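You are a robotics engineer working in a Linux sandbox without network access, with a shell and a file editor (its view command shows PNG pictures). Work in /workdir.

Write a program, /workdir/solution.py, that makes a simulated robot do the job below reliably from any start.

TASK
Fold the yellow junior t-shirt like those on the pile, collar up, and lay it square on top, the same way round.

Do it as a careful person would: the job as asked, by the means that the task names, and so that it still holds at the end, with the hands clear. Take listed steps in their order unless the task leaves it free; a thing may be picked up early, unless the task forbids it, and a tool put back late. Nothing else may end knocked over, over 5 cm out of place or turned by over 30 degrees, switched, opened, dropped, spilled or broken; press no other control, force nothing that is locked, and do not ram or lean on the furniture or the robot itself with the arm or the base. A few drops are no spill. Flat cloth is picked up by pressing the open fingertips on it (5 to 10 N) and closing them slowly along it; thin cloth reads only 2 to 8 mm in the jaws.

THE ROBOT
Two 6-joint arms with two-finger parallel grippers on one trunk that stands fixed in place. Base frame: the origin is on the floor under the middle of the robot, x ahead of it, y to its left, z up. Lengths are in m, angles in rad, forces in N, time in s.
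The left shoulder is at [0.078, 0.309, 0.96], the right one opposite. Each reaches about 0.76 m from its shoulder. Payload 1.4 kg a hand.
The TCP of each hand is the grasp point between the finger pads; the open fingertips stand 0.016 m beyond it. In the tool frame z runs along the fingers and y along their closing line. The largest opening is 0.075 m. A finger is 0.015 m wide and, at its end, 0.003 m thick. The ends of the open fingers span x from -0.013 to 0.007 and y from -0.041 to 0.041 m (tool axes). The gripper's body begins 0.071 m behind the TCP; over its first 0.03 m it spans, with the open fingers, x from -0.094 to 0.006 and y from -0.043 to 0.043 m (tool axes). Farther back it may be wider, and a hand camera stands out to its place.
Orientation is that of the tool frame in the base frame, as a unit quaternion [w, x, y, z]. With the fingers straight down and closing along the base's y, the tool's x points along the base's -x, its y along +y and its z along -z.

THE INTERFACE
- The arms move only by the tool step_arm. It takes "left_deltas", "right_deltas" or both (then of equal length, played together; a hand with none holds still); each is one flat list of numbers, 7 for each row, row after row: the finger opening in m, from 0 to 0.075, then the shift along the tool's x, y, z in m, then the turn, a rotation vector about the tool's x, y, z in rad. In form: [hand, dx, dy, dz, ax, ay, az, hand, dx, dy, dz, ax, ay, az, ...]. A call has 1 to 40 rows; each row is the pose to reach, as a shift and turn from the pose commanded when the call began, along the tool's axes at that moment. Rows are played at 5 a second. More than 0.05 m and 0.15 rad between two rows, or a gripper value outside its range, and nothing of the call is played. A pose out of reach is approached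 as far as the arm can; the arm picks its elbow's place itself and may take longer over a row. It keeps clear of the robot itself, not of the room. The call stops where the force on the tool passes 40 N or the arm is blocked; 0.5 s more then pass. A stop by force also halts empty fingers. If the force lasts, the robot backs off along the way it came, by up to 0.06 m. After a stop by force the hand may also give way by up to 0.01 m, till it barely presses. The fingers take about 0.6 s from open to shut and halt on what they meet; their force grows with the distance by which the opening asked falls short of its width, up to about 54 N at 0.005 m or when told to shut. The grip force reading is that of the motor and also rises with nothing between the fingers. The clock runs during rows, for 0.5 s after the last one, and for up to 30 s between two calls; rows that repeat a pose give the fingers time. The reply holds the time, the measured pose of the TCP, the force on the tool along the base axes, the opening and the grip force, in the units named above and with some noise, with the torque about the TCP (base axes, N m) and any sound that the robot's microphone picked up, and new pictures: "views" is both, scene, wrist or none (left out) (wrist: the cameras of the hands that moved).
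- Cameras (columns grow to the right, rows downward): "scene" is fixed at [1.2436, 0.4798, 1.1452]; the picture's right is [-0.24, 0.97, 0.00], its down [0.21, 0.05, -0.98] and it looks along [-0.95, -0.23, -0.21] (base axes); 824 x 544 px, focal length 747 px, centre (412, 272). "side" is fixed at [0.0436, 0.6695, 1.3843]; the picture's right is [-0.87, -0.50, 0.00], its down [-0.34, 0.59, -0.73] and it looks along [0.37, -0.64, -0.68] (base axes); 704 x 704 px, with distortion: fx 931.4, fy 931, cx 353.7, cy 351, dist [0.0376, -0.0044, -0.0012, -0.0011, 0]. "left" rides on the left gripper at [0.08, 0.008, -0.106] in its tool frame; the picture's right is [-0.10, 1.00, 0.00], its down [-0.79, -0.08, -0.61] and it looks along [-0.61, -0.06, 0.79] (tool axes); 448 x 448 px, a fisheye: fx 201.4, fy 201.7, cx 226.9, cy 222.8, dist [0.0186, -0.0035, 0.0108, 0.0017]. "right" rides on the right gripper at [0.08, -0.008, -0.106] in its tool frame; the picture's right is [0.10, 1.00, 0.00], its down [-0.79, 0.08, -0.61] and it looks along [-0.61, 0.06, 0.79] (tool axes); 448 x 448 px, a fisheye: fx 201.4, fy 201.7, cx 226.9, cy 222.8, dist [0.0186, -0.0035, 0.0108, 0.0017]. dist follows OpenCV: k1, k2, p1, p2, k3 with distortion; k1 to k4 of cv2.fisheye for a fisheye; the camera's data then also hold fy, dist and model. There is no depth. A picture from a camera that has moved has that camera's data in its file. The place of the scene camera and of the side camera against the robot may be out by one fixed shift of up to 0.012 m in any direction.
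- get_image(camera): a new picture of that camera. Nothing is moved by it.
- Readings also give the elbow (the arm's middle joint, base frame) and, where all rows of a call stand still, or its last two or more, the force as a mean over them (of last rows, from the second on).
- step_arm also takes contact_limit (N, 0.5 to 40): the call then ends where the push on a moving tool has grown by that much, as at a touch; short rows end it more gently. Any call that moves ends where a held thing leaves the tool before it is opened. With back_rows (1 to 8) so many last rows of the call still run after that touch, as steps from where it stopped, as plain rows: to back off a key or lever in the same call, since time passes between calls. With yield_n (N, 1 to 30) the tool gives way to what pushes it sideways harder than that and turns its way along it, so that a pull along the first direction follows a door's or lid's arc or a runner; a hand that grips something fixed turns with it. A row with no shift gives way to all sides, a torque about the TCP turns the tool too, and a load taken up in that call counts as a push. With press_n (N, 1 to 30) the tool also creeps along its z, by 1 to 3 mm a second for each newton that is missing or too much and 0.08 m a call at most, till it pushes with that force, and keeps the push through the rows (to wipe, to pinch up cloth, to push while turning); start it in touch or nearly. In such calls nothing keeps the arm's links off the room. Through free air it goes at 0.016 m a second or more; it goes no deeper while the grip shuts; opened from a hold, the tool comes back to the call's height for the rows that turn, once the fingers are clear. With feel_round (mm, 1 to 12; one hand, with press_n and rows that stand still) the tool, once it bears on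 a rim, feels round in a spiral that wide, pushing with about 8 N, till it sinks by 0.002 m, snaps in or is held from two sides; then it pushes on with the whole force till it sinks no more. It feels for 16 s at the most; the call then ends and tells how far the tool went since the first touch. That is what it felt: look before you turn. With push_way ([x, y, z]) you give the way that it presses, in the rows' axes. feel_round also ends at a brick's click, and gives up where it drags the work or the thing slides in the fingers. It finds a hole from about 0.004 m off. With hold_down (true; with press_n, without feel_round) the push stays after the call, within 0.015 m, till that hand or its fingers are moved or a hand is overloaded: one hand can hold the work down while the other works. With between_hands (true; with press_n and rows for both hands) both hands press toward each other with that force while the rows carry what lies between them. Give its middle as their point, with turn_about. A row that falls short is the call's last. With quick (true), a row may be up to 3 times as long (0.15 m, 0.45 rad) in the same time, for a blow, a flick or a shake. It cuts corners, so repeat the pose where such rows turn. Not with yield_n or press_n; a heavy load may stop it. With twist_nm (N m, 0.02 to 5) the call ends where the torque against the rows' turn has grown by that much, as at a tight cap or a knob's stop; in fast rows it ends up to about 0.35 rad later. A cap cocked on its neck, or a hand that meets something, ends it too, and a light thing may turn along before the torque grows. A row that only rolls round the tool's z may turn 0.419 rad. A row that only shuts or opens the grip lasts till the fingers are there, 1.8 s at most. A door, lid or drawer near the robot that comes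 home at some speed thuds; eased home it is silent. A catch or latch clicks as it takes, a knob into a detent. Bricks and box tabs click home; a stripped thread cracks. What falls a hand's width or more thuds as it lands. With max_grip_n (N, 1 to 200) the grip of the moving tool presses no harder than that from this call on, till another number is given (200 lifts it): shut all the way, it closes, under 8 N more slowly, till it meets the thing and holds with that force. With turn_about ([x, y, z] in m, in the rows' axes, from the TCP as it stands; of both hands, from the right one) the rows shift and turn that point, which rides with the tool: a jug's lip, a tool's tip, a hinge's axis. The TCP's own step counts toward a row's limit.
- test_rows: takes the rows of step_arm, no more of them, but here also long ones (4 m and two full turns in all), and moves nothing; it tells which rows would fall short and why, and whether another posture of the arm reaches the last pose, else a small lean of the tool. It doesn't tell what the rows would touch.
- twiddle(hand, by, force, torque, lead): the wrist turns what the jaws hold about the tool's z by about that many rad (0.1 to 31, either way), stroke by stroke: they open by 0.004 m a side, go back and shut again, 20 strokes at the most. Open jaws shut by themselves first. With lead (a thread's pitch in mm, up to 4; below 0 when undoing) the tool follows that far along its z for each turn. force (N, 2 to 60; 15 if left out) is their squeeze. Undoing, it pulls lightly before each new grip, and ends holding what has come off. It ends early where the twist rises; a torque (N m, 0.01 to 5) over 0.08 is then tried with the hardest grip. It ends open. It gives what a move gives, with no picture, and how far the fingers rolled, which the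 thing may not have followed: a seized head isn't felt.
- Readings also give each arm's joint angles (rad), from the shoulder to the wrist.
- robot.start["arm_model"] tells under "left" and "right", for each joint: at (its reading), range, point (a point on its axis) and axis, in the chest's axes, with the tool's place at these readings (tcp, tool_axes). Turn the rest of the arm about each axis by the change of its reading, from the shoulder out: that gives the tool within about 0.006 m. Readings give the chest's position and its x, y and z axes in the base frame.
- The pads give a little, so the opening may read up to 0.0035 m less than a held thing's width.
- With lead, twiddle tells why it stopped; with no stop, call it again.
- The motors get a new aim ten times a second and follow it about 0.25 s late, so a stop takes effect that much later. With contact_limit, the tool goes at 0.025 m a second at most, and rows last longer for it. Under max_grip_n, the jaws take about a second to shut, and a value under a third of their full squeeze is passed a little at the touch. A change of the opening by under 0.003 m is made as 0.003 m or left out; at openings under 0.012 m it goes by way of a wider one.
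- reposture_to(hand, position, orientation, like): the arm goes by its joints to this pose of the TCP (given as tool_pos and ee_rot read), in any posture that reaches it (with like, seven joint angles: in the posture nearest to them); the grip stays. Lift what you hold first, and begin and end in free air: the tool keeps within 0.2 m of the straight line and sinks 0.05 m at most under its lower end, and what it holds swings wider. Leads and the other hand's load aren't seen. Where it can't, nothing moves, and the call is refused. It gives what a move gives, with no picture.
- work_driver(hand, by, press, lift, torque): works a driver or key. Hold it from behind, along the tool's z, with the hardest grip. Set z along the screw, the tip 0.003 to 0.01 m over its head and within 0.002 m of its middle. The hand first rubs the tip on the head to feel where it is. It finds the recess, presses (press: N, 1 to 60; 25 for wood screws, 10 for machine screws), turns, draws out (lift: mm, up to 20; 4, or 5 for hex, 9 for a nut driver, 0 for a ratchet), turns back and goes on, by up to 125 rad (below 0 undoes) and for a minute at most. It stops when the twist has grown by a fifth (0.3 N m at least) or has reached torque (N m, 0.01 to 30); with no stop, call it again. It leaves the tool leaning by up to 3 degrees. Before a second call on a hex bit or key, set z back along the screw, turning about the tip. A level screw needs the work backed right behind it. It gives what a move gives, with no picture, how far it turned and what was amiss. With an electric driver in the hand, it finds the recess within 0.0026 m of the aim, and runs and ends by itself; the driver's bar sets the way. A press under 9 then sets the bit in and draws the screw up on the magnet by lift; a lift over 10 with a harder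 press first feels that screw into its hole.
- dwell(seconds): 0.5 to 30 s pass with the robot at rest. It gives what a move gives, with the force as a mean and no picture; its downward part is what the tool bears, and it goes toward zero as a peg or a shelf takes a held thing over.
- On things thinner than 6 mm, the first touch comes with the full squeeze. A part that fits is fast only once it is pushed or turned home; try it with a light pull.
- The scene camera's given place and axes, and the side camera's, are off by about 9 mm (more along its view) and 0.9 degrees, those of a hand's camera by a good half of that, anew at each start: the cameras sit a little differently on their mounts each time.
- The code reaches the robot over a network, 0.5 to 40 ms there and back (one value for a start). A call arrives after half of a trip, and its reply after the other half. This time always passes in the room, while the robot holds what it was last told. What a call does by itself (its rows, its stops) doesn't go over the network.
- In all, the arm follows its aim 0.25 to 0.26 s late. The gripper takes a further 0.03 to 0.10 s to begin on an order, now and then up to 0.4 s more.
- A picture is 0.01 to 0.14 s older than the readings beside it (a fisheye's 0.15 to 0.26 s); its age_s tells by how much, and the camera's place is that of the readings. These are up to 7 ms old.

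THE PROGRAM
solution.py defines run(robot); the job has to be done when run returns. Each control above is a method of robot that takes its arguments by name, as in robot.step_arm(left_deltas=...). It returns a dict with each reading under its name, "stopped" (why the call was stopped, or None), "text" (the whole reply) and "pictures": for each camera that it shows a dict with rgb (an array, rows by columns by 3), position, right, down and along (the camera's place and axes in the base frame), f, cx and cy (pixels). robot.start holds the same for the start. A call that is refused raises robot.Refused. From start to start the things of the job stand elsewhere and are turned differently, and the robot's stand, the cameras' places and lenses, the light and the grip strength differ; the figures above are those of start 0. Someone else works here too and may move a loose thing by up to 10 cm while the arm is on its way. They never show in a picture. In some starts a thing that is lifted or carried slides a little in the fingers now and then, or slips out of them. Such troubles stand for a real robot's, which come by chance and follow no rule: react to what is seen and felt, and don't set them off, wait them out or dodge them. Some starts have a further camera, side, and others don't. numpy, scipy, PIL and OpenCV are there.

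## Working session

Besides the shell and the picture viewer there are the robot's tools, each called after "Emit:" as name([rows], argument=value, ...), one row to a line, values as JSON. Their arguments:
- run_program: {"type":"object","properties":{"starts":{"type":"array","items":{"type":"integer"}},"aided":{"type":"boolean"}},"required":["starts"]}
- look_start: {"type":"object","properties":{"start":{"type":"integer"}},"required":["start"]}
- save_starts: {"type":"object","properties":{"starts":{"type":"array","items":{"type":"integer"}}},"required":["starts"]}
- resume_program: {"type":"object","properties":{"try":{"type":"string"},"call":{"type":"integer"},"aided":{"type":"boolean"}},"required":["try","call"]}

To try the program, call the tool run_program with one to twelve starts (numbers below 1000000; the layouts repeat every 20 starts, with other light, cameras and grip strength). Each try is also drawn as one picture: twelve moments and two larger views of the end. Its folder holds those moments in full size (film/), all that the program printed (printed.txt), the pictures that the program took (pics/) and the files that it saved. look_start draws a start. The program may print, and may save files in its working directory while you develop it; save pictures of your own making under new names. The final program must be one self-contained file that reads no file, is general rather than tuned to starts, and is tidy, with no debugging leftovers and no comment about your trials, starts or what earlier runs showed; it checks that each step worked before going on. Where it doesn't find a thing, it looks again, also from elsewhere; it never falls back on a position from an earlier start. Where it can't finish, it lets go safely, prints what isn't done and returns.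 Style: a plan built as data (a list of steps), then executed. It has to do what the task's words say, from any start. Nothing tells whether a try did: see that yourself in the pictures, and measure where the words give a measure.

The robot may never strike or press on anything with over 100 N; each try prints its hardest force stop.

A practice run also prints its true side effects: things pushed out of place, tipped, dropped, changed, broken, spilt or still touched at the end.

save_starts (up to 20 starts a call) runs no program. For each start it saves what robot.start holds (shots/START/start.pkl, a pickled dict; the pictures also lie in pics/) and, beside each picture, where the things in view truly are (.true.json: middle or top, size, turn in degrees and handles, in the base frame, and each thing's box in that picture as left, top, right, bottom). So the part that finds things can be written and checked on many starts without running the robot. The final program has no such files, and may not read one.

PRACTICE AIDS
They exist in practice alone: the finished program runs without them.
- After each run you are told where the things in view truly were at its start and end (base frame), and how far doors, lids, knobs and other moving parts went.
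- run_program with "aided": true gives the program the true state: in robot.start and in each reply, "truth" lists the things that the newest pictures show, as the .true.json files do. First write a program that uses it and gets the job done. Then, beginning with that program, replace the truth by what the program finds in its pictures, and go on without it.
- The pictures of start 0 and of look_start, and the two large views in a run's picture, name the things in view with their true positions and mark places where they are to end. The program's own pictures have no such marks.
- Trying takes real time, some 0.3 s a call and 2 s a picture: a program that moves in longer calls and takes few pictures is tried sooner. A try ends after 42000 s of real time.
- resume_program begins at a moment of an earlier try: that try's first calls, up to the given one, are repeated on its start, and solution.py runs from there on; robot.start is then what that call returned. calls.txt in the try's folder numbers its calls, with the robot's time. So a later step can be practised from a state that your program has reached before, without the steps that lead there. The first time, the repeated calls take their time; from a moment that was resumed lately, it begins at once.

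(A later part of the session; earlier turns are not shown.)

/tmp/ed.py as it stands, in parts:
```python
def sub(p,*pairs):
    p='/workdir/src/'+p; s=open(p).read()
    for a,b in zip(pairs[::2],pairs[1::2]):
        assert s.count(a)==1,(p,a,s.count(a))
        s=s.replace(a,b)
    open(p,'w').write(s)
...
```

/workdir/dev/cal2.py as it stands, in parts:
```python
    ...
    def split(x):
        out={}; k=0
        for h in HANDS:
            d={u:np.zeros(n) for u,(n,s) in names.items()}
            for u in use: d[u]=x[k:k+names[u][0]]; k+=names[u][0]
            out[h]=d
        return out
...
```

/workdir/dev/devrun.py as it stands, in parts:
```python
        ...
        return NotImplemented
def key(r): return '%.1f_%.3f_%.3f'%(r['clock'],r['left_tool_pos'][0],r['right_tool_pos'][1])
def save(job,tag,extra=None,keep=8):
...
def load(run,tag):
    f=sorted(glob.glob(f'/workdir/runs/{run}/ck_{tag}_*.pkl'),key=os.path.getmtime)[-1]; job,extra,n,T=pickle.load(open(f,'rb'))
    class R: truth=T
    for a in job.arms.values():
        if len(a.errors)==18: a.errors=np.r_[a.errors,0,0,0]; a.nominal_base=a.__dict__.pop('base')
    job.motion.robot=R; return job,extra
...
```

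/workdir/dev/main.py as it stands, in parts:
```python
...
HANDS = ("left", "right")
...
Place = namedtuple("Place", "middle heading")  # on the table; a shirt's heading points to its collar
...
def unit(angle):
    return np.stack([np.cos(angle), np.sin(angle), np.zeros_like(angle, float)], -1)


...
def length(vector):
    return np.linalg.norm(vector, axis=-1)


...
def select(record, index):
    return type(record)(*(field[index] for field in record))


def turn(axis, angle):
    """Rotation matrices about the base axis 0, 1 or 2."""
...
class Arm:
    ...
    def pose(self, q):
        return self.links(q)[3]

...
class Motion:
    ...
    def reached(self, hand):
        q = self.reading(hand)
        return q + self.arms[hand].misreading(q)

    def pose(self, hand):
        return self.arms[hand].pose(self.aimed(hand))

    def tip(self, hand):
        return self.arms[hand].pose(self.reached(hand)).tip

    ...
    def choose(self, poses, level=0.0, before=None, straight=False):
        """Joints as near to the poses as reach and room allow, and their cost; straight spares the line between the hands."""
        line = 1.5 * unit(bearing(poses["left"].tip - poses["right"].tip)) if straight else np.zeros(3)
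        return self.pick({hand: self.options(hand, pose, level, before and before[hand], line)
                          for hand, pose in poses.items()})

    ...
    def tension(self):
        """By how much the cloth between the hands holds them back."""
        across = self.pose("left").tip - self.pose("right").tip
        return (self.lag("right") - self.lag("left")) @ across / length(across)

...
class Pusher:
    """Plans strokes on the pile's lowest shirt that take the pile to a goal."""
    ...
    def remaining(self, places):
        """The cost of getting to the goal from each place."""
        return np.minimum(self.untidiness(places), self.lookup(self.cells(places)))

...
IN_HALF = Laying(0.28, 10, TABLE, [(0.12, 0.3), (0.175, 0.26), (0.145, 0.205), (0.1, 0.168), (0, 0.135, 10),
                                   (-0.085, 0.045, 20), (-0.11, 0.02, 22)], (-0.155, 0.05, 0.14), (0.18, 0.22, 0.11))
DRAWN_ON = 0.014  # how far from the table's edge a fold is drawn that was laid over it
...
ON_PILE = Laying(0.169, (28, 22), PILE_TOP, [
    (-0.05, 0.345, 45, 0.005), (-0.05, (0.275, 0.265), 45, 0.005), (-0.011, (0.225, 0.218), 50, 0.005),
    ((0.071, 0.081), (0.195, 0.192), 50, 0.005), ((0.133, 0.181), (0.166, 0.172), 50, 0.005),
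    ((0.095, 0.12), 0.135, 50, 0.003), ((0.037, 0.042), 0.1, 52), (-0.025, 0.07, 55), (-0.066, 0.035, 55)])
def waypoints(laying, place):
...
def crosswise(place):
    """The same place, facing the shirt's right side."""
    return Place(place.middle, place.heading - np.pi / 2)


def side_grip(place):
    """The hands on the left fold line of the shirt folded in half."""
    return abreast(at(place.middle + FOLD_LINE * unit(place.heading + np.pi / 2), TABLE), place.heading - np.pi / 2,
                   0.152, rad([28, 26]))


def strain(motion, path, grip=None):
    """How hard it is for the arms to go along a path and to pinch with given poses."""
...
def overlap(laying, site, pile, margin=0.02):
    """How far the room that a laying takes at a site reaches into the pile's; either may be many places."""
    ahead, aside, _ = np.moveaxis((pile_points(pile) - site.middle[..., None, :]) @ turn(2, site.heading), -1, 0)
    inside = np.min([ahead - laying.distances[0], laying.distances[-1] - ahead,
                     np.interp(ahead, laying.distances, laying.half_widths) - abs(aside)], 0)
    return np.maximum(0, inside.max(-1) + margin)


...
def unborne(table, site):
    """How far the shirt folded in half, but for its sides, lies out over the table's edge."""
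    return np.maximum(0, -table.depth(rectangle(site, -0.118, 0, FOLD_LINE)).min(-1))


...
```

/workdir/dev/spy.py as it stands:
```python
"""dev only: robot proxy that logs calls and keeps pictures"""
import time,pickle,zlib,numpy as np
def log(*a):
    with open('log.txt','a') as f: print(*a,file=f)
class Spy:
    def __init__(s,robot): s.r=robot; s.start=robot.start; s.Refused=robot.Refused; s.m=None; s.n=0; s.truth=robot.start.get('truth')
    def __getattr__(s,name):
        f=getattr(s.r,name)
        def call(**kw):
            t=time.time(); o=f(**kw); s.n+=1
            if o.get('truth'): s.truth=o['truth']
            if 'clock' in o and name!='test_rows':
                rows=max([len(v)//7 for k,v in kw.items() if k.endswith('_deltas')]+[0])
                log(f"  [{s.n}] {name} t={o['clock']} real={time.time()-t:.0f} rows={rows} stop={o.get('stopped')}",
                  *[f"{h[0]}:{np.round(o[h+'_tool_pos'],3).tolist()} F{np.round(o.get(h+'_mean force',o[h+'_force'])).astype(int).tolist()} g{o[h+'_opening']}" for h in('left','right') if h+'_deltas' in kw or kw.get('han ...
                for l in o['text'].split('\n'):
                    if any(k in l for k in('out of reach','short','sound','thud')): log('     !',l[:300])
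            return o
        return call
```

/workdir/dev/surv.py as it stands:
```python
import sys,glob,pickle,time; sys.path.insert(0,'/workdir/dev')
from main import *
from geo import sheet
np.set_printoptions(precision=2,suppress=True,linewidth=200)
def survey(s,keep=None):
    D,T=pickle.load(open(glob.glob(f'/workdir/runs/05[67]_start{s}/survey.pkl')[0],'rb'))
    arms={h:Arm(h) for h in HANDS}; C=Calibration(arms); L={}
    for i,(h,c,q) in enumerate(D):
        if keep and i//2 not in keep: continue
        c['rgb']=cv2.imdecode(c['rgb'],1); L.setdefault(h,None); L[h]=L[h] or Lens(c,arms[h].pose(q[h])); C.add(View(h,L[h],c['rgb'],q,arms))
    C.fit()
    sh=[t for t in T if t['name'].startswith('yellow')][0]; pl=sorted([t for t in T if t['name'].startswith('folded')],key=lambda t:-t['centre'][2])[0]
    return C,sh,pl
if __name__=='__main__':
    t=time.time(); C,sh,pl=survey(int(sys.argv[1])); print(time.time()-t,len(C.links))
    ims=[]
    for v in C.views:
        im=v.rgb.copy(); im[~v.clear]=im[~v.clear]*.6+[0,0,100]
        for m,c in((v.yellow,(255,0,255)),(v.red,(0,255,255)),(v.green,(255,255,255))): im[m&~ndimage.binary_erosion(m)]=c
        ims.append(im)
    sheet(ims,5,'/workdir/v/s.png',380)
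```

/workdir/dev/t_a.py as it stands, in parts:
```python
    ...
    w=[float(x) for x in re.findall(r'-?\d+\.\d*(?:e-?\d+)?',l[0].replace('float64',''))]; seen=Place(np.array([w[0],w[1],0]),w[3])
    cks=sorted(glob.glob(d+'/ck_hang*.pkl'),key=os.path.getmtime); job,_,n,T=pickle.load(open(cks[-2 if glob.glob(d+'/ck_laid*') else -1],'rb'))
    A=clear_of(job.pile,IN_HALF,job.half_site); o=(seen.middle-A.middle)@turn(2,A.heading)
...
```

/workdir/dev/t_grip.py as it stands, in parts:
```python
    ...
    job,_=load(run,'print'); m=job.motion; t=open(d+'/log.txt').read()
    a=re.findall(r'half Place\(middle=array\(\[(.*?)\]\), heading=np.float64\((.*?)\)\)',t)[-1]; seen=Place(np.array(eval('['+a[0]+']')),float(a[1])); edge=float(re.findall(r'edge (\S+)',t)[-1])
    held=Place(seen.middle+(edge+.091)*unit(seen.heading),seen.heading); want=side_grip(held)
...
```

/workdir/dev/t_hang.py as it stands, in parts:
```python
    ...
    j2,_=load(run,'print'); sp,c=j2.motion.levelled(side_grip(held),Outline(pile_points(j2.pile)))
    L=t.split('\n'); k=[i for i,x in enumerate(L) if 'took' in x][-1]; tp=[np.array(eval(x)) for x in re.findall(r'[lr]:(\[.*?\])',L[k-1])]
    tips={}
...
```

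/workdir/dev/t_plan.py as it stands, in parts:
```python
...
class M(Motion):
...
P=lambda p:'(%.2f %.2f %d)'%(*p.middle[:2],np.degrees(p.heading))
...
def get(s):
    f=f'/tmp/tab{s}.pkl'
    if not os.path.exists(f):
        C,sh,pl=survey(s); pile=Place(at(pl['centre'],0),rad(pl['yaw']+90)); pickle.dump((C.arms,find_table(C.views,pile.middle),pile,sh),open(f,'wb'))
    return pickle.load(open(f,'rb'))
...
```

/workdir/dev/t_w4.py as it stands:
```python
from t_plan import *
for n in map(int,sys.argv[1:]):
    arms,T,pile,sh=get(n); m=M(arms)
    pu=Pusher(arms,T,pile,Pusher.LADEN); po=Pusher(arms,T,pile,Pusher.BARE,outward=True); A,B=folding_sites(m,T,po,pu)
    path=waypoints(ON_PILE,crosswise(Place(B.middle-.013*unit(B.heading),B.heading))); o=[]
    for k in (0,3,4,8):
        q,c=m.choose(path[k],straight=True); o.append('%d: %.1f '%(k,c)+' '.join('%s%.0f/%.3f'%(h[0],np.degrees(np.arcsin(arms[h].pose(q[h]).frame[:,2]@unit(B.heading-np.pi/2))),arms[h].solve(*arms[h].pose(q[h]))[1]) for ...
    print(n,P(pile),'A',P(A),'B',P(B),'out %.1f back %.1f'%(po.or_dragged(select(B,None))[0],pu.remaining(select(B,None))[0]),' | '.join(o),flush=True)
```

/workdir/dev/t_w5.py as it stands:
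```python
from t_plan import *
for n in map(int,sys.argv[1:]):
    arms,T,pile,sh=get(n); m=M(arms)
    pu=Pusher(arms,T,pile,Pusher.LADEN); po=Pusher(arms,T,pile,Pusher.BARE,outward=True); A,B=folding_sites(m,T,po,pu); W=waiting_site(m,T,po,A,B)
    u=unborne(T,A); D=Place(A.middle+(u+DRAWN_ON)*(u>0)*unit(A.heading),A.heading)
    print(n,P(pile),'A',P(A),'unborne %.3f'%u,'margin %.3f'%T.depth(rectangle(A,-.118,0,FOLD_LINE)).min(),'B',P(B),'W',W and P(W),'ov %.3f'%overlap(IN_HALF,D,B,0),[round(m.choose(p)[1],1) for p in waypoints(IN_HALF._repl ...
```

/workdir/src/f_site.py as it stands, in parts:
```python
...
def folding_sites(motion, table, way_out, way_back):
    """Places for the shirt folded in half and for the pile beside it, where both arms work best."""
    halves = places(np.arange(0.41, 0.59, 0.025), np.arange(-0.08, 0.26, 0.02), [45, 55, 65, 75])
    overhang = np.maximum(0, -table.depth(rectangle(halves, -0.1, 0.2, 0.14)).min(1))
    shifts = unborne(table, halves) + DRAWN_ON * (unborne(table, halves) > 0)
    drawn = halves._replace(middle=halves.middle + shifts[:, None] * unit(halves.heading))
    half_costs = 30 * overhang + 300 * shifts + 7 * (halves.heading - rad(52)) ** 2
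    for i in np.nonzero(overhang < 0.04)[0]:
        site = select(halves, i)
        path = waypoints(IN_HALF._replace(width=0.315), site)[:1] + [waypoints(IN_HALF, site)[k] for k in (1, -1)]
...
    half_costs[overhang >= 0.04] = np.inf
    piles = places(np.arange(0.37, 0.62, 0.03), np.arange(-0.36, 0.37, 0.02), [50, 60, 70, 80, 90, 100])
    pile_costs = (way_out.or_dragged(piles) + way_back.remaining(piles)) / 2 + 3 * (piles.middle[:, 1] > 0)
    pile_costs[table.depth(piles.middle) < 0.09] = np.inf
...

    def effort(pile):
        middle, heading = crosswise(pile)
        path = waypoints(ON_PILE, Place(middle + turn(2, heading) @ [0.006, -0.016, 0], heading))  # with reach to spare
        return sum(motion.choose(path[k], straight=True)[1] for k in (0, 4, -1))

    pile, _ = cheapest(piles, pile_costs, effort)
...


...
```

```bash
cd /workdir/dev; cat > t_z8.py <<'E'
from t_plan import *
arms,T,pile,sh=get(0); m=M(arms)
pu=Pusher(arms,T,pile,Pusher.LADEN); po=Pusher(arms,T,pile,Pusher.BARE,outward=True)
As=[(.535,.04,45),(.535,.02,45),(.56,0,45),(.51,.06,45),(.56,-.02,45),(.535,.06,45),(.55,.02,45),(.55,.03,40),(.56,.02,35),(.575,0,35),(.585,-.02,35),(.585,-.02,40)]
D=[]
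for x,y,h in As:
    s=Place(np.array([x,y,0]),rad(h)); u=unborne(T,s); d=Place(s.middle+(u+DRAWN_ON)*unit(s.heading),s.heading); D.append(d)
    path=waypoints(IN_HALF._replace(width=.315),s)[:1]+[waypoints(IN_HALF,s)[k] for k in (1,-1)]
    print((x,y,h),'u %.3f'%u,P(d),'strain %.1f'%strain(m,path,side_grip(d)),[round(m.choose(p)[1],1) for p in path],'grip %.1f'%strain(m,path[-1:],side_grip(d)))
for x in (.37,.40,.43):
  for y in (.32,.34,.36,.38):
    for h in (90,100,110):
        b=Place(np.array([x,y,0]),rad(h)); mid,he=crosswise(b); path=waypoints(ON_PILE,Place(mid+turn(2,he)@[.006,-.016,0],he)); e=[m.choose(path[k],straight=True)[1] for k in(0,4,-1)]
        if sum(e)<4.5: print(P(b),'back %.1f'%pu.remaining(select(b,None))[0],np.round(e,1),[int(1e3*(overlap(IN_HALF,d,b,.05)-.05)) for d in D])
E
python3 t_z8.py | sed 's/np.float64//g'
```

```text
(0.535, 0.04, 45) u 0.025 (0.56 0.07 45) strain 1.6 [(1.6), (3.0), (0.0)] grip 1.4
(0.535, 0.02, 45) u 0.039 (0.57 0.06 45) strain 1.2 [(1.5), (2.2), (0.0)] grip 1.0
(0.56, 0, 45) u 0.034 (0.59 0.03 45) strain 2.4 [(1.7), (4.6), (0.0)] grip 0.7
(0.51, 0.06, 45) u 0.030 (0.54 0.09 45) strain 2.1 [(1.5), (2.0), (0.0)] grip 1.9
(0.56, -0.02, 45) u 0.048 (0.60 0.02 45) strain 0.9 [(1.7), (2.5), (0.0)] grip 0.7
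(0.535, 0.06, 45) u 0.012 (0.55 0.08 45) strain 4.8 [(1.7), (6.0), (0.0)] grip 1.6
(0.55, 0.02, 45) u 0.028 (0.58 0.05 45) strain 2.1 [(1.7), (4.5), (0.0)] grip 0.6
(0.55, 0.03, 40) u 0.024 (0.58 0.05 40) strain 1.8 [(1.7), (3.6), (0.0)] grip 1.3
(0.56, 0.02, 35) u 0.031 (0.60 0.05 35) strain 2.0 [(1.6), (2.7), (0.0)] grip 1.9
(0.575, 0, 35) u 0.033 (0.61 0.03 35) strain 3.6 [(1.8), (4.7), (0.0)] grip 1.9
(0.585, -0.02, 35) u 0.040 (0.63 0.01 35) strain 5.0 [(1.8), (5.5), (0.0)] grip 2.4
(0.585, -0.02, 40) u 0.032 (0.62 0.01 40) strain 6.3 [(2.0), (7.7), (0.0)] grip 1.4
(0.37 0.32 90) back 1.4 [1.4 0.2 0.7] [48, 34, 3, 80, -10, 62, 24, 22, 0, -25, -48, -38]
(0.37 0.32 100) back 1.4 [2.5 0.3 0.5] [48, 34, 1, 81, -13, 63, 23, 25, 1, -24, -47, -35]
(0.37 0.34 90) back 1.4 [1.8 0.2 1. ] [37, 23, -8, 69, -22, 51, 12, 9, -13, -39, -50, -50]
(0.37 0.34 100) back 1.4 [2.5 0.7 0.5] [17, 2, -30, 50, -45, 32, -8, 12, -13, -38, -50, -48]
(0.37 0.36 90) back 1.5 [2.1 0.7 1.1] [17, 2, -30, 50, -45, 32, -8, -2, -27, -50, -50, -50]
(0.40 0.32 90) back 1.2 [0.3 0.3 0.2] [74, 60, 27, 91, 13, 88, 49, 46, 22, -3, -26, -14]
(0.40 0.32 100) back 1.2 [0.1 0.8 0. ] [44, 29, -3, 66, -18, 58, 18, 37, 23, -2, -25, -19]
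(0.40 0.34 90) back 1.2 [0.6 0.6 0.3] [44, 29, -3, 77, -18, 58, 18, 33, 8, -17, -40, -27]
(0.40 0.36 90) back 1.2 [0.9 2.  0.4] [12, -2, -35, 45, -49, 27, -13, 8, -5, -31, -50, -47]
(0.43 0.32 90) back 1.0 [0.3 0.7 0.1] [69, 56, 23, 70, 8, 70, 45, 62, 44, 18, -4, 5]
(0.43 0.34 90) back 1.0 [0.5 2.6 0.2] [39, 24, -8, 56, -23, 54, 13, 31, 30, 4, -18, -25]
```

```bash
cd /workdir/runs; grep -a -h -E "    drag" 10[789]_*/log.txt 09[456]_*/log.txt | sed 's/np.float64//g' | paste - - | head -24; d=$(grep -a -l "dragged" 109_*/log.txt | head -1); grep -a -B16 -m1 "dragged" $d | cut -c1-120
```

```text
    drag right 0.06500000000000002 36.00000000000001	    dragged 9.0 [-0.066  0.015 -0.011]
    drag right 0.06175513977261724 31.99999999999999	    dragged 12.0 [-0.06  -0.006 -0.01 ]
    drag left 0.05 36.0	    dragged 4.0 [-0.035 -0.03  -0.011]
    drag left 0.06500000000000002 36.0	    dragged 4.0 [-0.056 -0.041 -0.01 ]
    drag right 0.06500000000000002 32.0	    dragged 10.0 [-0.051 -0.029 -0.012]
    drag right 0.030667466435313616 23.99999999999999	    dragged 8.0 [-0.021 -0.013 -0.013]
    drag left 0.04472135954999579 12.000000000000018	    dragged 11.0 [-0.036 -0.013 -0.003]
    drag right 0.06500000000000002 32.0	    dragged 8.0 [-0.06   0.013 -0.01 ]
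    drag right 0.048416513974943357 32.0	    dragged 15.0 [-0.052 -0.006 -0.008]
    drag left 0.05 36.00000000000001	    dragged 4.0 [-0.037 -0.032 -0.011]
    drag left 0.06500000000000002 36.00000000000001	    dragged 4.0 [-0.06  -0.04  -0.013]
    drag right 0.06500000000000002 36.00000000000002	    dragged 8.0 [-0.056 -0.029 -0.014]
    drag right 0.06500000000000002 31.99999999999999	    dragged 8.0 [-0.064  0.012 -0.009]
    drag right 0.04364210254601964 32.0	    dragged 8.0 [-0.043 -0.01  -0.013]
    drag left 0.05 36.00000000000001	    dragged 4.0 [-0.028 -0.035 -0.005]
    drag left 0.06500000000000002 36.00000000000001	    dragged 4.0 [-0.054 -0.045 -0.011]
    drag right 0.06500000000000002 36.00000000000001	    dragged 9.0 [-0.049 -0.037 -0.013]
    drag right 0.037058601356008566 24.000000000000004	    dragged 11.0 [-0.027 -0.014 -0.008]
    drag right 0.040000000000000036 24.000000000000004	    dragged 9.0 [-0.033  0.008 -0.011]
    drag right 0.06500000000000002 36.00000000000001	    dragged 8.0 [-0.061  0.013 -0.011]
    drag right 0.06500000000000002 32.0	    dragged 8.0 [-0.066 -0.01  -0.013]
    drag left 0.035 36.00000000000001	    dragged 10.0 [-0.022 -0.027 -0.01 ]
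    drag left 0.06000000000000001 36.00000000000001	    dragged 8.0 [-0.039 -0.039 -0.012]
    drag left 0.06500000000000002 27.999999999999996	    dragged 11.0 [-0.046 -0.043 -0.011]
  [51] step_arm t=161.3 real=1 rows=3 stop=None r:[0.645, -0.099, 0.826] F[-9, -4, 0] g0.0036
  [52] step_arm t=162.6 real=3 rows=4 stop=None r:[0.643, -0.1, 0.818] F[-2, -2, 6] g0.0036
  [53] step_arm t=163.3 real=2 rows=1 stop=None r:[0.641, -0.098, 0.818] F[7, 3, 7] g0.0036
  [54] step_arm t=164.1 real=1 rows=1 stop=None r:[0.64, -0.097, 0.818] F[6, 1, 8] g0.0036
  [55] step_arm t=164.8 real=2 rows=1 stop=None r:[0.639, -0.096, 0.817] F[8, 1, 7] g0.0036
  [56] step_arm t=165.5 real=2 rows=1 stop=None r:[0.638, -0.096, 0.817] F[7, 1, 8] g0.0036
  [57] step_arm t=166.2 real=2 rows=1 stop=None r:[0.638, -0.096, 0.816] F[3, -1, 8] g0.0036
  [58] step_arm t=166.9 real=2 rows=1 stop=None r:[0.637, -0.096, 0.817] F[9, 0, 8] g0.0036
  [59] step_arm t=167.7 real=2 rows=1 stop=None r:[0.637, -0.095, 0.816] F[8, -2, 7] g0.0036
  [60] step_arm t=168.4 real=2 rows=1 stop=None r:[0.63, -0.094, 0.815] F[-1, -3, 8] g0.0036
  [61] step_arm t=169.1 real=2 rows=1 stop=None r:[0.624, -0.092, 0.815] F[9, 0, 8] g0.0036
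  [62] step_arm t=169.8 real=2 rows=1 stop=None r:[0.616, -0.09, 0.815] F[8, -1, 9] g0.0036
  [63] step_arm t=170.6 real=2 rows=1 stop=None r:[0.607, -0.089, 0.815] F[7, 0, 7] g0.0036
  [64] step_arm t=171.3 real=2 rows=1 stop=None r:[0.598, -0.088, 0.815] F[8, 0, 8] g0.0036
  [65] step_arm t=172.0 real=2 rows=1 stop=None r:[0.589, -0.087, 0.816] F[8, 0, 8] g0.0036
  [66] step_arm t=172.7 real=2 rows=1 stop=None r:[0.58, -0.087, 0.816] F[8, 0, 8] g0.0036
    dragged 8.0 [-0.064  0.012 -0.009]
```

```bash
cd /workdir/dev; cat > t_z8.py <<'E'
from t_plan import *
arms,T,pile,sh=get(0); m=M(arms)
pu=Pusher(arms,T,pile,Pusher.LADEN)
D=[]
for x,y,h,sw in [(.535,.04,45,0),(.535,.02,45,0),(.535,.04,45,-25),(.535,.02,45,-25),(.55,.01,45,-25)]:
    s=Place(np.array([x,y,0]),rad(h)); u=unborne(T,s); d=Place(s.middle+(u+DRAWN_ON)/np.cos(rad(sw))*unit(s.heading+rad(sw)),s.heading); D.append(d); print(P(d),'%.3f'%u)
R=[]
for x in (.37,.385,.40,.415,.43,.46):
  for y in (.32,.34,.36,.38,.40):
    for h in (70,80,90,100):
        b=Place(np.array([x,y,0]),rad(h)); mid,he=crosswise(b); path=waypoints(ON_PILE,Place(mid+turn(2,he)@[.006,-.016,0],he)); e=[m.choose(path[k],straight=True)[1] for k in(0,4,-1)]
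        o=[int(1e3*(overlap(IN_HALF,d,b,.05)-.05)) for d in D]
        if sum(e)<5: R.append((sum(e)+.08*max(0,o[2]),P(b),'back %.1f'%pu.remaining(select(b,None))[0],np.round(e,1),o))
for r in sorted(R,key=lambda r:r[0])[:14]: print('%.1f'%r[0],*r[1:])
E
python3 t_z8.py | sed 's/np.float64//g'
```

```text
(0.56 0.07 45) 0.025
(0.57 0.06 45) 0.039
(0.58 0.05 45) 0.025
(0.59 0.04 45) 0.039
(0.60 0.03 45) 0.035
2.2 (0.39 0.34 100) back 1.3 [0.2 1.8 0.2] [14, 0, -3, -24, -40]
2.5 (0.39 0.36 90) back 1.3 [0.9 1.  0.6] [14, 0, -3, -24, -40]
3.0 (0.40 0.32 100) back 1.2 [0.1 0.8 0. ] [44, 29, 25, 4, -11]
3.0 (0.39 0.32 100) back 1.3 [0.2 0.4 0.3] [46, 31, 28, 6, -9]
3.3 (0.40 0.36 90) back 1.2 [0.9 2.  0.4] [12, -2, -5, -26, -43]
3.5 (0.40 0.34 90) back 1.2 [0.6 0.6 0.3] [44, 29, 25, 4, -11]
3.7 (0.37 0.34 100) back 1.4 [2.5 0.7 0.5] [17, 2, -1, -22, -38]
3.8 (0.39 0.34 90) back 1.3 [0.6 0.4 0.5] [46, 31, 28, 6, -9]
3.8 (0.41 0.34 90) back 1.1 [0.6 1.2 0.2] [41, 26, 23, 2, -14]
3.9 (0.37 0.36 90) back 1.5 [2.1 0.7 1.1] [17, 2, -1, -22, -38]
4.5 (0.37 0.34 90) back 1.4 [1.8 0.2 1. ] [37, 23, 19, -1, -17]
4.5 (0.39 0.32 90) back 1.3 [0.4 0.2 0.4] [61, 47, 43, 22, 7]
4.7 (0.37 0.32 90) back 1.4 [1.4 0.2 0.7] [48, 34, 30, 10, -5]
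4.7 (0.41 0.36 80) back 1.1 [1.7 1.  0.6] [36, 21, 18, -2, -19]
```

```bash
cd /workdir/dev; cat > /tmp/e1.py <<'E'
from ed import *
sub('f_site.py','300 * shifts','60 * shifts',
'''    for i in np.nonzero(overhang < 0.04)[0]:
''','''    half_costs[(overhang > 0.04) | (shifts > 0.05)] = np.inf
    for i in np.nonzero(np.isfinite(half_costs))[0]:
''','''    half_costs[overhang >= 0.04] = np.inf
''','',
'np.arange(0.37, 0.62, 0.03), np.arange(-0.36, 0.37, 0.02)','np.arange(0.37, 0.62, 0.015), np.arange(-0.36, 0.37, 0.02)')
E
PYTHONPATH=. python3 /tmp/e1.py && python3 build.py; time (for k in "0 4 8 12 16 2 6 10 14 18" "1 5 9 13 17 3 7 11 15 19"; do OMP_NUM_THREADS=1 python3 t_w5.py $k & done; wait) 2>&1 | sed 's/np.float64//g' | sort -n
```

```text
0 (0.54 0.17 55) A (0.56 0.00 45) unborne 0.034 margin -0.034 B (0.39 0.34 100) W (0.36 0.66 29) ov 0.000 [(1.7), (5.8)]
1 (0.47 -0.47 7) A (0.46 0.08 55) unborne 0.000 margin 0.142 B (0.43 -0.26 80) W None ov 0.000 [(1.3), (1.8)]
2 (0.44 -0.32 -24) A (0.49 0.06 55) unborne 0.000 margin 0.134 B (0.42 -0.28 80) W None ov 0.000 [(1.3), (1.8)]
3 (0.51 -0.53 -12) A (0.49 0.06 55) unborne 0.000 margin 0.023 B (0.43 -0.26 70) W None ov 0.000 [(1.4), (2.4)]
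4 (0.69 -0.09 50) A (0.41 0.16 65) unborne 0.000 margin 0.051 B (0.60 -0.16 100) W None ov 0.000 [(1.4), (3.2)]
5 (0.47 -0.35 12) A (0.51 0.04 55) unborne 0.000 margin 0.100 B (0.42 -0.26 59) W None ov 0.000 [(1.5), (2.6)]
6 (0.69 0.01 31) A (0.41 0.14 65) unborne 0.000 margin 0.029 B (0.60 -0.18 100) W None ov 0.000 [(1.4), (2.1)]
7 (0.56 -0.33 -13) A (0.49 0.04 55) unborne 0.000 margin 0.030 B (0.43 -0.28 70) W None ov 0.000 [(1.3), (1.8)]
8 (0.55 -0.47 -25) A (0.49 0.08 55) unborne 0.000 margin 0.029 B (0.43 -0.24 70) W None ov 0.000 [(1.4), (2.0)]
9 (0.39 -0.27 13) A (0.46 0.04 55) unborne 0.000 margin 0.139 B (0.42 -0.28 70) W None ov 0.000 [(1.0), (1.4)]
10 (0.43 -0.31 -2) A (0.51 0.04 55) unborne 0.000 margin 0.146 B (0.42 -0.26 59) W None ov 0.000 [(1.6), (4.0)]
11 (0.54 -0.44 31) A (0.49 0.08 55) unborne 0.000 margin 0.084 B (0.43 -0.24 70) W None ov 0.000 [(1.3), (1.8)]
12 (0.48 -0.48 4) A (0.49 0.04 55) unborne 0.000 margin 0.080 B (0.42 -0.30 80) W None ov 0.000 [(1.3), (1.8)]
13 (0.50 -0.15 -14) A (0.49 0.06 55) unborne 0.000 margin 0.023 B (0.43 -0.26 70) W None ov 0.000 [(1.4), (2.4)]
14 (0.29 -0.42 13) A (0.49 0.06 55) unborne 0.000 margin 0.166 B (0.42 -0.28 80) W None ov 0.000 [(1.4), (2.1)]
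15 (0.39 -0.39 32) A (0.49 0.04 55) unborne 0.000 margin 0.131 B (0.42 -0.30 80) W None ov 0.000 [(1.3), (1.8)]
16 (0.48 -0.34 -4) A (0.51 0.06 55) unborne 0.000 margin 0.192 B (0.42 -0.24 59) W None ov 0.000 [(1.5), (3.0)]
17 (0.47 -0.22 14) A (0.46 0.06 55) unborne 0.000 margin 0.140 B (0.42 -0.26 70) W None ov 0.000 [(1.1), (1.6)]
18 (0.64 -0.13 71) A (0.41 0.14 65) unborne 0.000 margin 0.069 B (0.58 -0.18 100) W None ov 0.000 [(1.3), (1.9)]
19 (0.45 -0.47 -28) A (0.49 0.08 55) unborne 0.000 margin 0.076 B (0.42 -0.26 80) W None ov 0.000 [(1.4), (2.4)]
real	3m5.091s
user	5m54.881s
sys	0m3.605s
```

```bash
cd /workdir/dev; cat > /tmp/e1.py <<'E'
from ed import *
sub('f_site.py','np.arange(0.37, 0.62, 0.015), np','[0.385, *np.arange(0.4, 0.62, 0.03)], np')
E
PYTHONPATH=. python3 /tmp/e1.py && python3 build.py; (for k in "0 4 2 10 14" "5 9 15 17 12"; do OMP_NUM_THREADS=1 python3 t_w5.py $k & done; wait) 2>&1 | sed 's/np.float64//g' | sort -n; sed -n '/^def unborne/,/^def waiting/p' ../src/f_site.py
```

```text
0 (0.54 0.17 55) A (0.56 0.00 45) unborne 0.034 margin -0.034 B (0.39 0.34 100) W (0.36 0.66 29) ov 0.000 [(1.7), (5.8)]
2 (0.44 -0.32 -24) A (0.54 0.02 55) unborne 0.000 margin 0.184 B (0.40 -0.28 80) W None ov 0.000 [(1.7), (4.3)]
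4 (0.69 -0.09 50) A (0.41 0.16 65) unborne 0.000 margin 0.051 B (0.58 -0.16 100) W None ov 0.000 [(1.4), (3.2)]
5 (0.47 -0.35 12) A (0.51 0.04 55) unborne 0.000 margin 0.100 B (0.40 -0.28 80) W None ov 0.000 [(1.5), (2.6)]
9 (0.39 -0.27 13) A (0.51 0.02 55) unborne 0.000 margin 0.189 B (0.40 -0.30 80) W None ov 0.000 [(1.3), (2.0)]
10 (0.43 -0.31 -2) A (0.49 0.04 55) unborne 0.000 margin 0.121 B (0.43 -0.28 70) W None ov 0.000 [(1.2), (1.8)]
12 (0.48 -0.48 4) A (0.49 0.04 55) unborne 0.000 margin 0.080 B (0.43 -0.28 70) W None ov 0.000 [(1.3), (1.8)]
14 (0.29 -0.42 13) A (0.49 0.06 55) unborne 0.000 margin 0.166 B (0.40 -0.28 80) W None ov 0.000 [(1.4), (2.1)]
15 (0.39 -0.39 32) A (0.51 0.04 55) unborne 0.000 margin 0.156 B (0.40 -0.28 90) W None ov 0.000 [(1.6), (3.3)]
17 (0.47 -0.22 14) A (0.51 0.04 55) unborne 0.000 margin 0.190 B (0.40 -0.28 90) W None ov 0.000 [(1.4), (2.7)]
def unborne(table, site):
    """How far the shirt folded in half, but for its sides, lies out over the table's edge."""
    return np.maximum(0, -table.depth(rectangle(site, -0.118, 0, FOLD_LINE)).min(-1))


def folding_sites(motion, table, way_out, way_back):
    """Places for the shirt folded in half and for the pile beside it, where both arms work best."""
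    halves = places(np.arange(0.41, 0.59, 0.025), np.arange(-0.08, 0.26, 0.02), [45, 55, 65, 75])
    overhang = np.maximum(0, -table.depth(rectangle(halves, -0.1, 0.2, 0.14)).min(1))
    shifts = unborne(table, halves) + DRAWN_ON * (unborne(table, halves) > 0)
    drawn = halves._replace(middle=halves.middle + shifts[:, None] * unit(halves.heading))
    half_costs = 30 * overhang + 60 * shifts + 7 * (halves.heading - rad(52)) ** 2
    half_costs[(overhang > 0.04) | (shifts > 0.05)] = np.inf
    for i in np.nonzero(np.isfinite(half_costs))[0]:
        site = select(halves, i)
        path = waypoints(IN_HALF._replace(width=0.315), site)[:1] + [waypoints(IN_HALF, site)[k] for k in (1, -1)]
        half_costs[i] += strain(motion, path, side_grip(select(drawn, i)))
    piles = places([0.385, *np.arange(0.4, 0.62, 0.03)], np.arange(-0.36, 0.37, 0.02), [50, 60, 70, 80, 90, 100])
    pile_costs = (way_out.or_dragged(piles) + way_back.remaining(piles)) / 2 + 3 * (piles.middle[:, 1] > 0)
    pile_costs[table.depth(piles.middle) < 0.09] = np.inf
    pile_costs += [(half_costs + 80 * overlap(IN_HALF, drawn, pile)).min() for pile in map(Place._make, zip(*piles))]

    def effort(pile):
        middle, heading = crosswise(pile)
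        path = waypoints(ON_PILE, Place(middle + turn(2, heading) @ [0.006, -0.016, 0], heading))  # with reach to spare
        return sum(motion.choose(path[k], straight=True)[1] for k in (0, 4, -1))

    pile, _ = cheapest(piles, pile_costs, effort)
    return select(halves, (half_costs + 80 * overlap(IN_HALF, drawn, pile)).argmin()), pile


def waiting_site(motion, table, way_out, half_site, pile_site):
```

```bash
cd /workdir/dev; cat > t_ten.py <<'E'
from devrun import *
import re
bad={'107_start240':'ROLL','108_start264':'ROLL','108_start266':'crease','109_start267':'ROLL','109_start278':'ROLL','109_start300':'ROLL','107_start246':'lumpy','107_start258':'lumpy','109_start260':'skew','108_start249':'ridge','109_start284':'lumpy'}
for d in sorted(glob.glob('/workdir/runs/10[789]_*')):
    r=os.path.basename(d)
    if not glob.glob(d+'/ck_laid*'): continue
    f=sorted(glob.glob(d+'/ck_hang*.pkl'),key=os.path.getmtime)[-1]; job,_,n,T=pickle.load(open(f,'rb')); m=job.motion
    L=open(d+'/log.txt').read(); i=L.rindex('   took'); line=L[:i].strip().split('\n')[-1]
    l,rr=[np.array(eval(x)) for x in re.findall(r'[lr]:(\[.*?\])',line)]
    u=unit(job.pile.heading); v=unit(job.pile.heading-np.pi/2); t={h:m.tip(h) for h in HANDS}; F={h:m.arms[h].pose(m.reached(h)).frame for h in HANDS}
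    D=m.reply['left_tool_pos']-np.array(m.reply['right_tool_pos'])
    print(r,'%-6s'%bad.get(r,''),'ten %.3f'%m.tension(),'tcp w grip %.3f hang %.3f'%(length(l-rr),length(D)),'dz %.3f'%(t['left']-t['right'])[2],'dv %.3f'%((t['left']-t['right'])@v),
      *['%s tilt %.0f lean %.0f twist %.0f'%(h[0],*np.degrees(np.arcsin([F[h][:,2]@v,F[h][:,2]@u,F[h][:,1]@u]))) for h in HANDS],'A%.0f B%.0f'%(np.degrees(job.half_site.heading),np.degrees(job.pile.heading)))
E
python3 t_ten.py
```

```text
107_start240 ROLL   ten 0.020 tcp w grip 0.147 hang 0.153 dz 0.001 dv -0.000 l tilt 43 lean -28 twist 20 r tilt 47 lean 36 twist 16 A45 B92
107_start241        ten 0.016 tcp w grip 0.153 hang 0.174 dz 0.000 dv -0.002 l tilt 40 lean -37 twist 6 r tilt 40 lean 24 twist 9 A55 B89
107_start243        ten 0.013 tcp w grip 0.150 hang 0.164 dz 0.001 dv -0.003 l tilt 40 lean -31 twist 1 r tilt 37 lean 22 twist -1 A55 B63
107_start244        ten 0.012 tcp w grip 0.141 hang 0.162 dz 0.004 dv -0.005 l tilt 45 lean -29 twist -1 r tilt 39 lean 23 twist 0 A65 B94
107_start246 lumpy  ten 0.017 tcp w grip 0.141 hang 0.158 dz -0.003 dv -0.002 l tilt 41 lean -35 twist 5 r tilt 39 lean 24 twist 1 A55 B102
107_start247        ten 0.013 tcp w grip 0.139 hang 0.156 dz -0.008 dv -0.004 l tilt 42 lean -35 twist 5 r tilt 36 lean 24 twist 1 A55 B82
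107_start253        ten 0.013 tcp w grip 0.148 hang 0.166 dz 0.000 dv -0.005 l tilt 42 lean -32 twist 2 r tilt 36 lean 22 twist -1 A55 B67
107_start254        ten 0.015 tcp w grip 0.143 hang 0.154 dz -0.002 dv -0.007 l tilt 41 lean -34 twist 3 r tilt 37 lean 23 twist 0 A55 B78
107_start256        ten 0.015 tcp w grip 0.147 hang 0.178 dz -0.004 dv -0.005 l tilt 41 lean -36 twist 5 r tilt 36 lean 25 twist 2 A55 B85
107_start258 lumpy  ten 0.014 tcp w grip 0.140 hang 0.157 dz -0.002 dv 0.004 l tilt 46 lean -32 twist 2 r tilt 43 lean 23 twist 0 A65 B101
107_start259        ten 0.021 tcp w grip 0.137 hang 0.163 dz -0.008 dv -0.007 l tilt 39 lean -34 twist 2 r tilt 36 lean 25 twist 1 A55 B83
107_start280        ten 0.024 tcp w grip 0.134 hang 0.149 dz 0.000 dv 0.006 l tilt 43 lean -29 twist 20 r tilt 46 lean 37 twist 17 A45 B90
108_start242        ten 0.019 tcp w grip 0.140 hang 0.168 dz -0.004 dv -0.008 l tilt 41 lean -36 twist 5 r tilt 36 lean 25 twist 1 A55 B80
108_start245        ten 0.013 tcp w grip 0.151 hang 0.168 dz 0.005 dv -0.002 l tilt 46 lean -34 twist 5 r tilt 40 lean 24 twist 7 A55 B90
108_start248        ten 0.018 tcp w grip 0.130 hang 0.163 dz 0.002 dv -0.003 l tilt 43 lean -35 twist 4 r tilt 35 lean 24 twist -0 A55 B75
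108_start249 ridge  ten 0.018 tcp w grip 0.144 hang 0.158 dz 0.005 dv -0.002 l tilt 45 lean -35 twist 5 r tilt 40 lean 24 twist 8 A55 B92
108_start250        ten 0.023 tcp w grip 0.136 hang 0.137 dz 0.001 dv -0.006 l tilt 39 lean -35 twist 3 r tilt 29 lean 13 twist -9 A55 B79
108_start251        ten 0.013 tcp w grip 0.142 hang 0.176 dz -0.011 dv -0.001 l tilt 38 lean -31 twist -0 r tilt 36 lean 22 twist -1 A55 B70
108_start252        ten 0.015 tcp w grip 0.140 hang 0.160 dz 0.000 dv -0.004 l tilt 42 lean -33 twist 2 r tilt 36 lean 23 twist -1 A55 B69
108_start255        ten 0.013 tcp w grip 0.144 hang 0.159 dz 0.003 dv -0.003 l tilt 45 lean -35 twist 5 r tilt 43 lean 23 twist 10 A55 B93
108_start264 ROLL   ten 0.018 tcp w grip 0.142 hang 0.160 dz 0.008 dv -0.004 l tilt 45 lean -29 twist -1 r tilt 39 lean 24 twist 0 A65 B92
108_start266 crease ten 0.019 tcp w grip 0.143 hang 0.157 dz -0.003 dv -0.001 l tilt 46 lean -33 twist 4 r tilt 43 lean 24 twist 0 A55 B106
109_start260 skew   ten 0.012 tcp w grip 0.149 hang 0.169 dz -0.000 dv 0.004 l tilt 37 lean -30 twist 7 r tilt 52 lean 29 twist 7 A35 B100
109_start262        ten 0.013 tcp w grip 0.160 hang 0.187 dz -0.003 dv -0.003 l tilt 40 lean -34 twist 3 r tilt 37 lean 24 twist 1 A55 B78
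109_start264        ten 0.019 tcp w grip 0.152 hang 0.169 dz -0.001 dv -0.002 l tilt 42 lean -35 twist 5 r tilt 43 lean 24 twist 0 A75 B100
109_start267 ROLL   ten 0.020 tcp w grip 0.151 hang 0.160 dz -0.001 dv -0.004 l tilt 39 lean -32 twist 1 r tilt 36 lean 23 twist -1 A55 B68
109_start268        ten 0.021 tcp w grip 0.138 hang 0.171 dz -0.000 dv -0.001 l tilt 39 lean -33 twist 1 r tilt 36 lean 24 twist -1 A55 B74
109_start269        ten 0.021 tcp w grip 0.157 hang 0.169 dz -0.003 dv -0.002 l tilt 41 lean -33 twist 2 r tilt 36 lean 23 twist -1 A55 B70
109_start270        ten 0.015 tcp w grip 0.147 hang 0.153 dz -0.014 dv 0.000 l tilt 41 lean -32 twist 2 r tilt 36 lean 22 twist -0 A55 B71
109_start273        ten 0.016 tcp w grip 0.156 hang 0.171 dz 0.002 dv -0.001 l tilt 41 lean -33 twist 2 r tilt 36 lean 23 twist 0 A55 B74
109_start278 ROLL   ten 0.014 tcp w grip 0.145 hang 0.169 dz 0.001 dv 0.000 l tilt 48 lean -34 twist 6 r tilt 43 lean 23 twist -0 A65 B101
109_start284 lumpy  ten 0.015 tcp w grip 0.155 hang 0.177 dz -0.001 dv -0.005 l tilt 41 lean -33 twist 2 r tilt 38 lean 24 twist -0 A75 B88
109_start300 ROLL   ten 0.014 tcp w grip 0.156 hang 0.169 dz 0.001 dv 0.005 l tilt 40 lean -24 twist 9 r tilt 48 lean 33 twist 13 A35 B98
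```

```bash
cd /workdir; ls runs | tail -2; cmp solution.py dev/final_110.py && echo fallback-in-place; cd dev; (for k in "4 6 7" "18 1 9"; do OMP_NUM_THREADS=1 python3 t_w4.py $k & done; wait) 2>&1 | sort -n
```

```text
110_start330
110_start331
fallback-in-place
1 (0.47 -0.47 7) A (0.46 0.08 55) B (0.43 -0.26 80) out 0.7 back 0.9 0: 0.0 l43/0.018 r41/0.137 | 3: 0.0 l43/0.016 r45/0.222 | 4: 0.1 l53/0.022 r45/0.151 | 8: 0.0 l46/0.154 r39/0.399
4 (0.69 -0.09 50) A (0.41 0.16 65) B (0.58 -0.16 100) out 2.4 back 2.5 0: 0.1 l49/0.027 r41/0.049 | 3: 0.0 l45/0.021 r45/0.068 | 4: 0.1 l53/0.015 r52/0.014 | 8: 0.0 l46/0.121 r49/0.267
6 (0.69 0.01 31) A (0.41 0.16 65) B (0.58 -0.16 100) out 2.6 back 1.3 0: 0.1 l49/0.029 r41/0.043 | 3: 0.0 l45/0.024 r45/0.060 | 4: 0.1 l53/0.019 r55/0.019 | 8: 0.0 l46/0.125 r49/0.259
7 (0.56 -0.33 -13) A (0.49 0.04 55) B (0.43 -0.28 70) out 1.0 back 0.9 0: 0.0 l44/0.025 r41/0.142 | 3: 0.0 l45/0.019 r45/0.234 | 4: 0.2 l52/0.012 r45/0.166 | 8: 0.1 l46/0.156 r36/0.399
9 (0.39 -0.27 13) A (0.51 0.02 55) B (0.40 -0.30 80) out 0.7 back 0.9 0: 0.0 l47/0.015 r41/0.133 | 3: 0.0 l45/0.026 r45/0.231 | 4: 0.1 l53/0.020 r45/0.166 | 8: 0.2 l46/0.132 r29/0.347
18 (0.64 -0.13 71) A (0.41 0.14 65) B (0.58 -0.18 100) out 1.1 back 0.5 0: 0.1 l49/0.020 r41/0.045 | 3: 0.0 l45/0.014 r45/0.068 | 4: 0.2 l54/0.020 r52/0.016 | 8: 0.0 l46/0.110 r49/0.267
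```

```bash
cd /workdir/dev; rm -f ../v/s.png; python3 laid.py hl 400 107_start244 107_start246 107_start258 108_start264 108_start266 109_start264 109_start278 109_start284 | cut -c1-200
```

```text
107_start244 mid [-10, -8, 12] size None yaw None corners [[106, 93, 5], [-112, 90, 37], [-110, -93, 9], [95, -108, 9]] top 0.84
107_start246 mid [-6, -9, 11] size None yaw None corners [[104, 94, 14], [-97, 89, 26], [-112, -117, 13], [101, -111, 7]] top 0.842
107_start258 mid [-9, -5, 11] size None yaw None corners [[100, 105, 14], [-111, 87, 12], [-114, -105, 23], [102, -105, 7]] top 0.834
108_start264 mid [-9, -7, 12] size None yaw None corners [[95, 100, 9], [-112, 87, 17], [-72, -112, 17], [91, -110, 3]] top 0.842
108_start266 mid [-12, -6, 14] size None yaw None corners [[104, 87, 9], [-103, 90, 30], [-112, -81, 26], [92, -105, 1]] top 0.845
109_start264 mid [-4, 1, 12] size None yaw None corners [[113, 97, 7], [-108, 87, 22], [-106, -89, 16], [111, -92, 15]] top 0.835
109_start278 mid [3, -4, 11] size None yaw None corners [[98, 112, 5], [-105, 88, 11], [-99, -86, 12], [110, -105, -3]] top 0.836
109_start284 mid [1, -1, 11] size None yaw None corners [[106, 99, 14], [-102, 94, 17], [-103, -86, 15], [117, -100, 17]] top 0.831
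```

View /workdir/v/s.png

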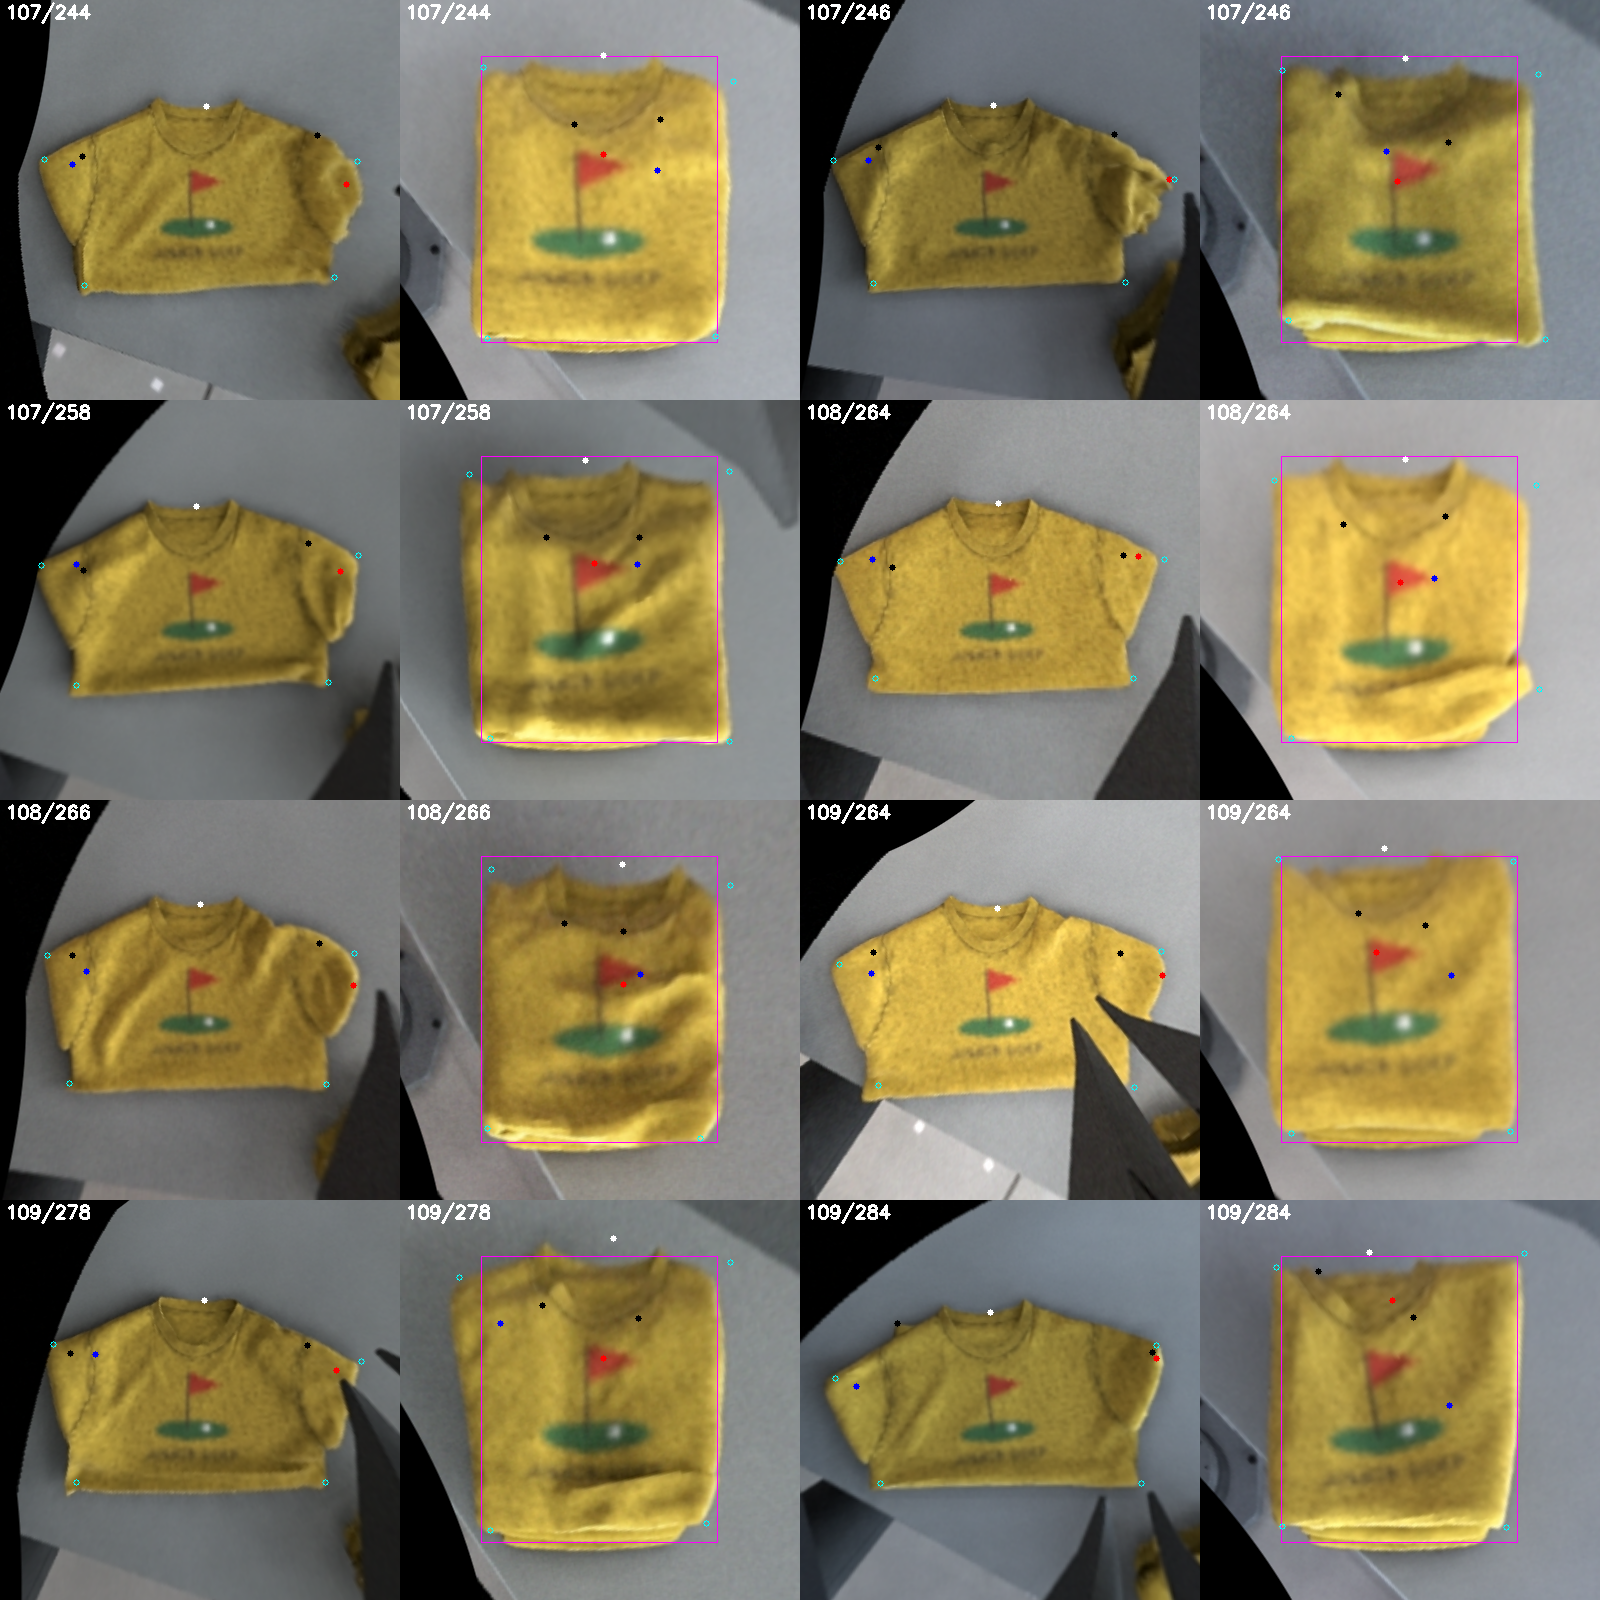

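```bash
cd /workdir/dev; rm -f ../v/s.png; python3 laid.py h 330 107_start241 107_start243 107_start247 107_start253 107_start254 107_start256 107_start259 108_start249 109_start267 109_start262 109_start268 109_start270 | cut -c1-200
```

```text
(no output)
```

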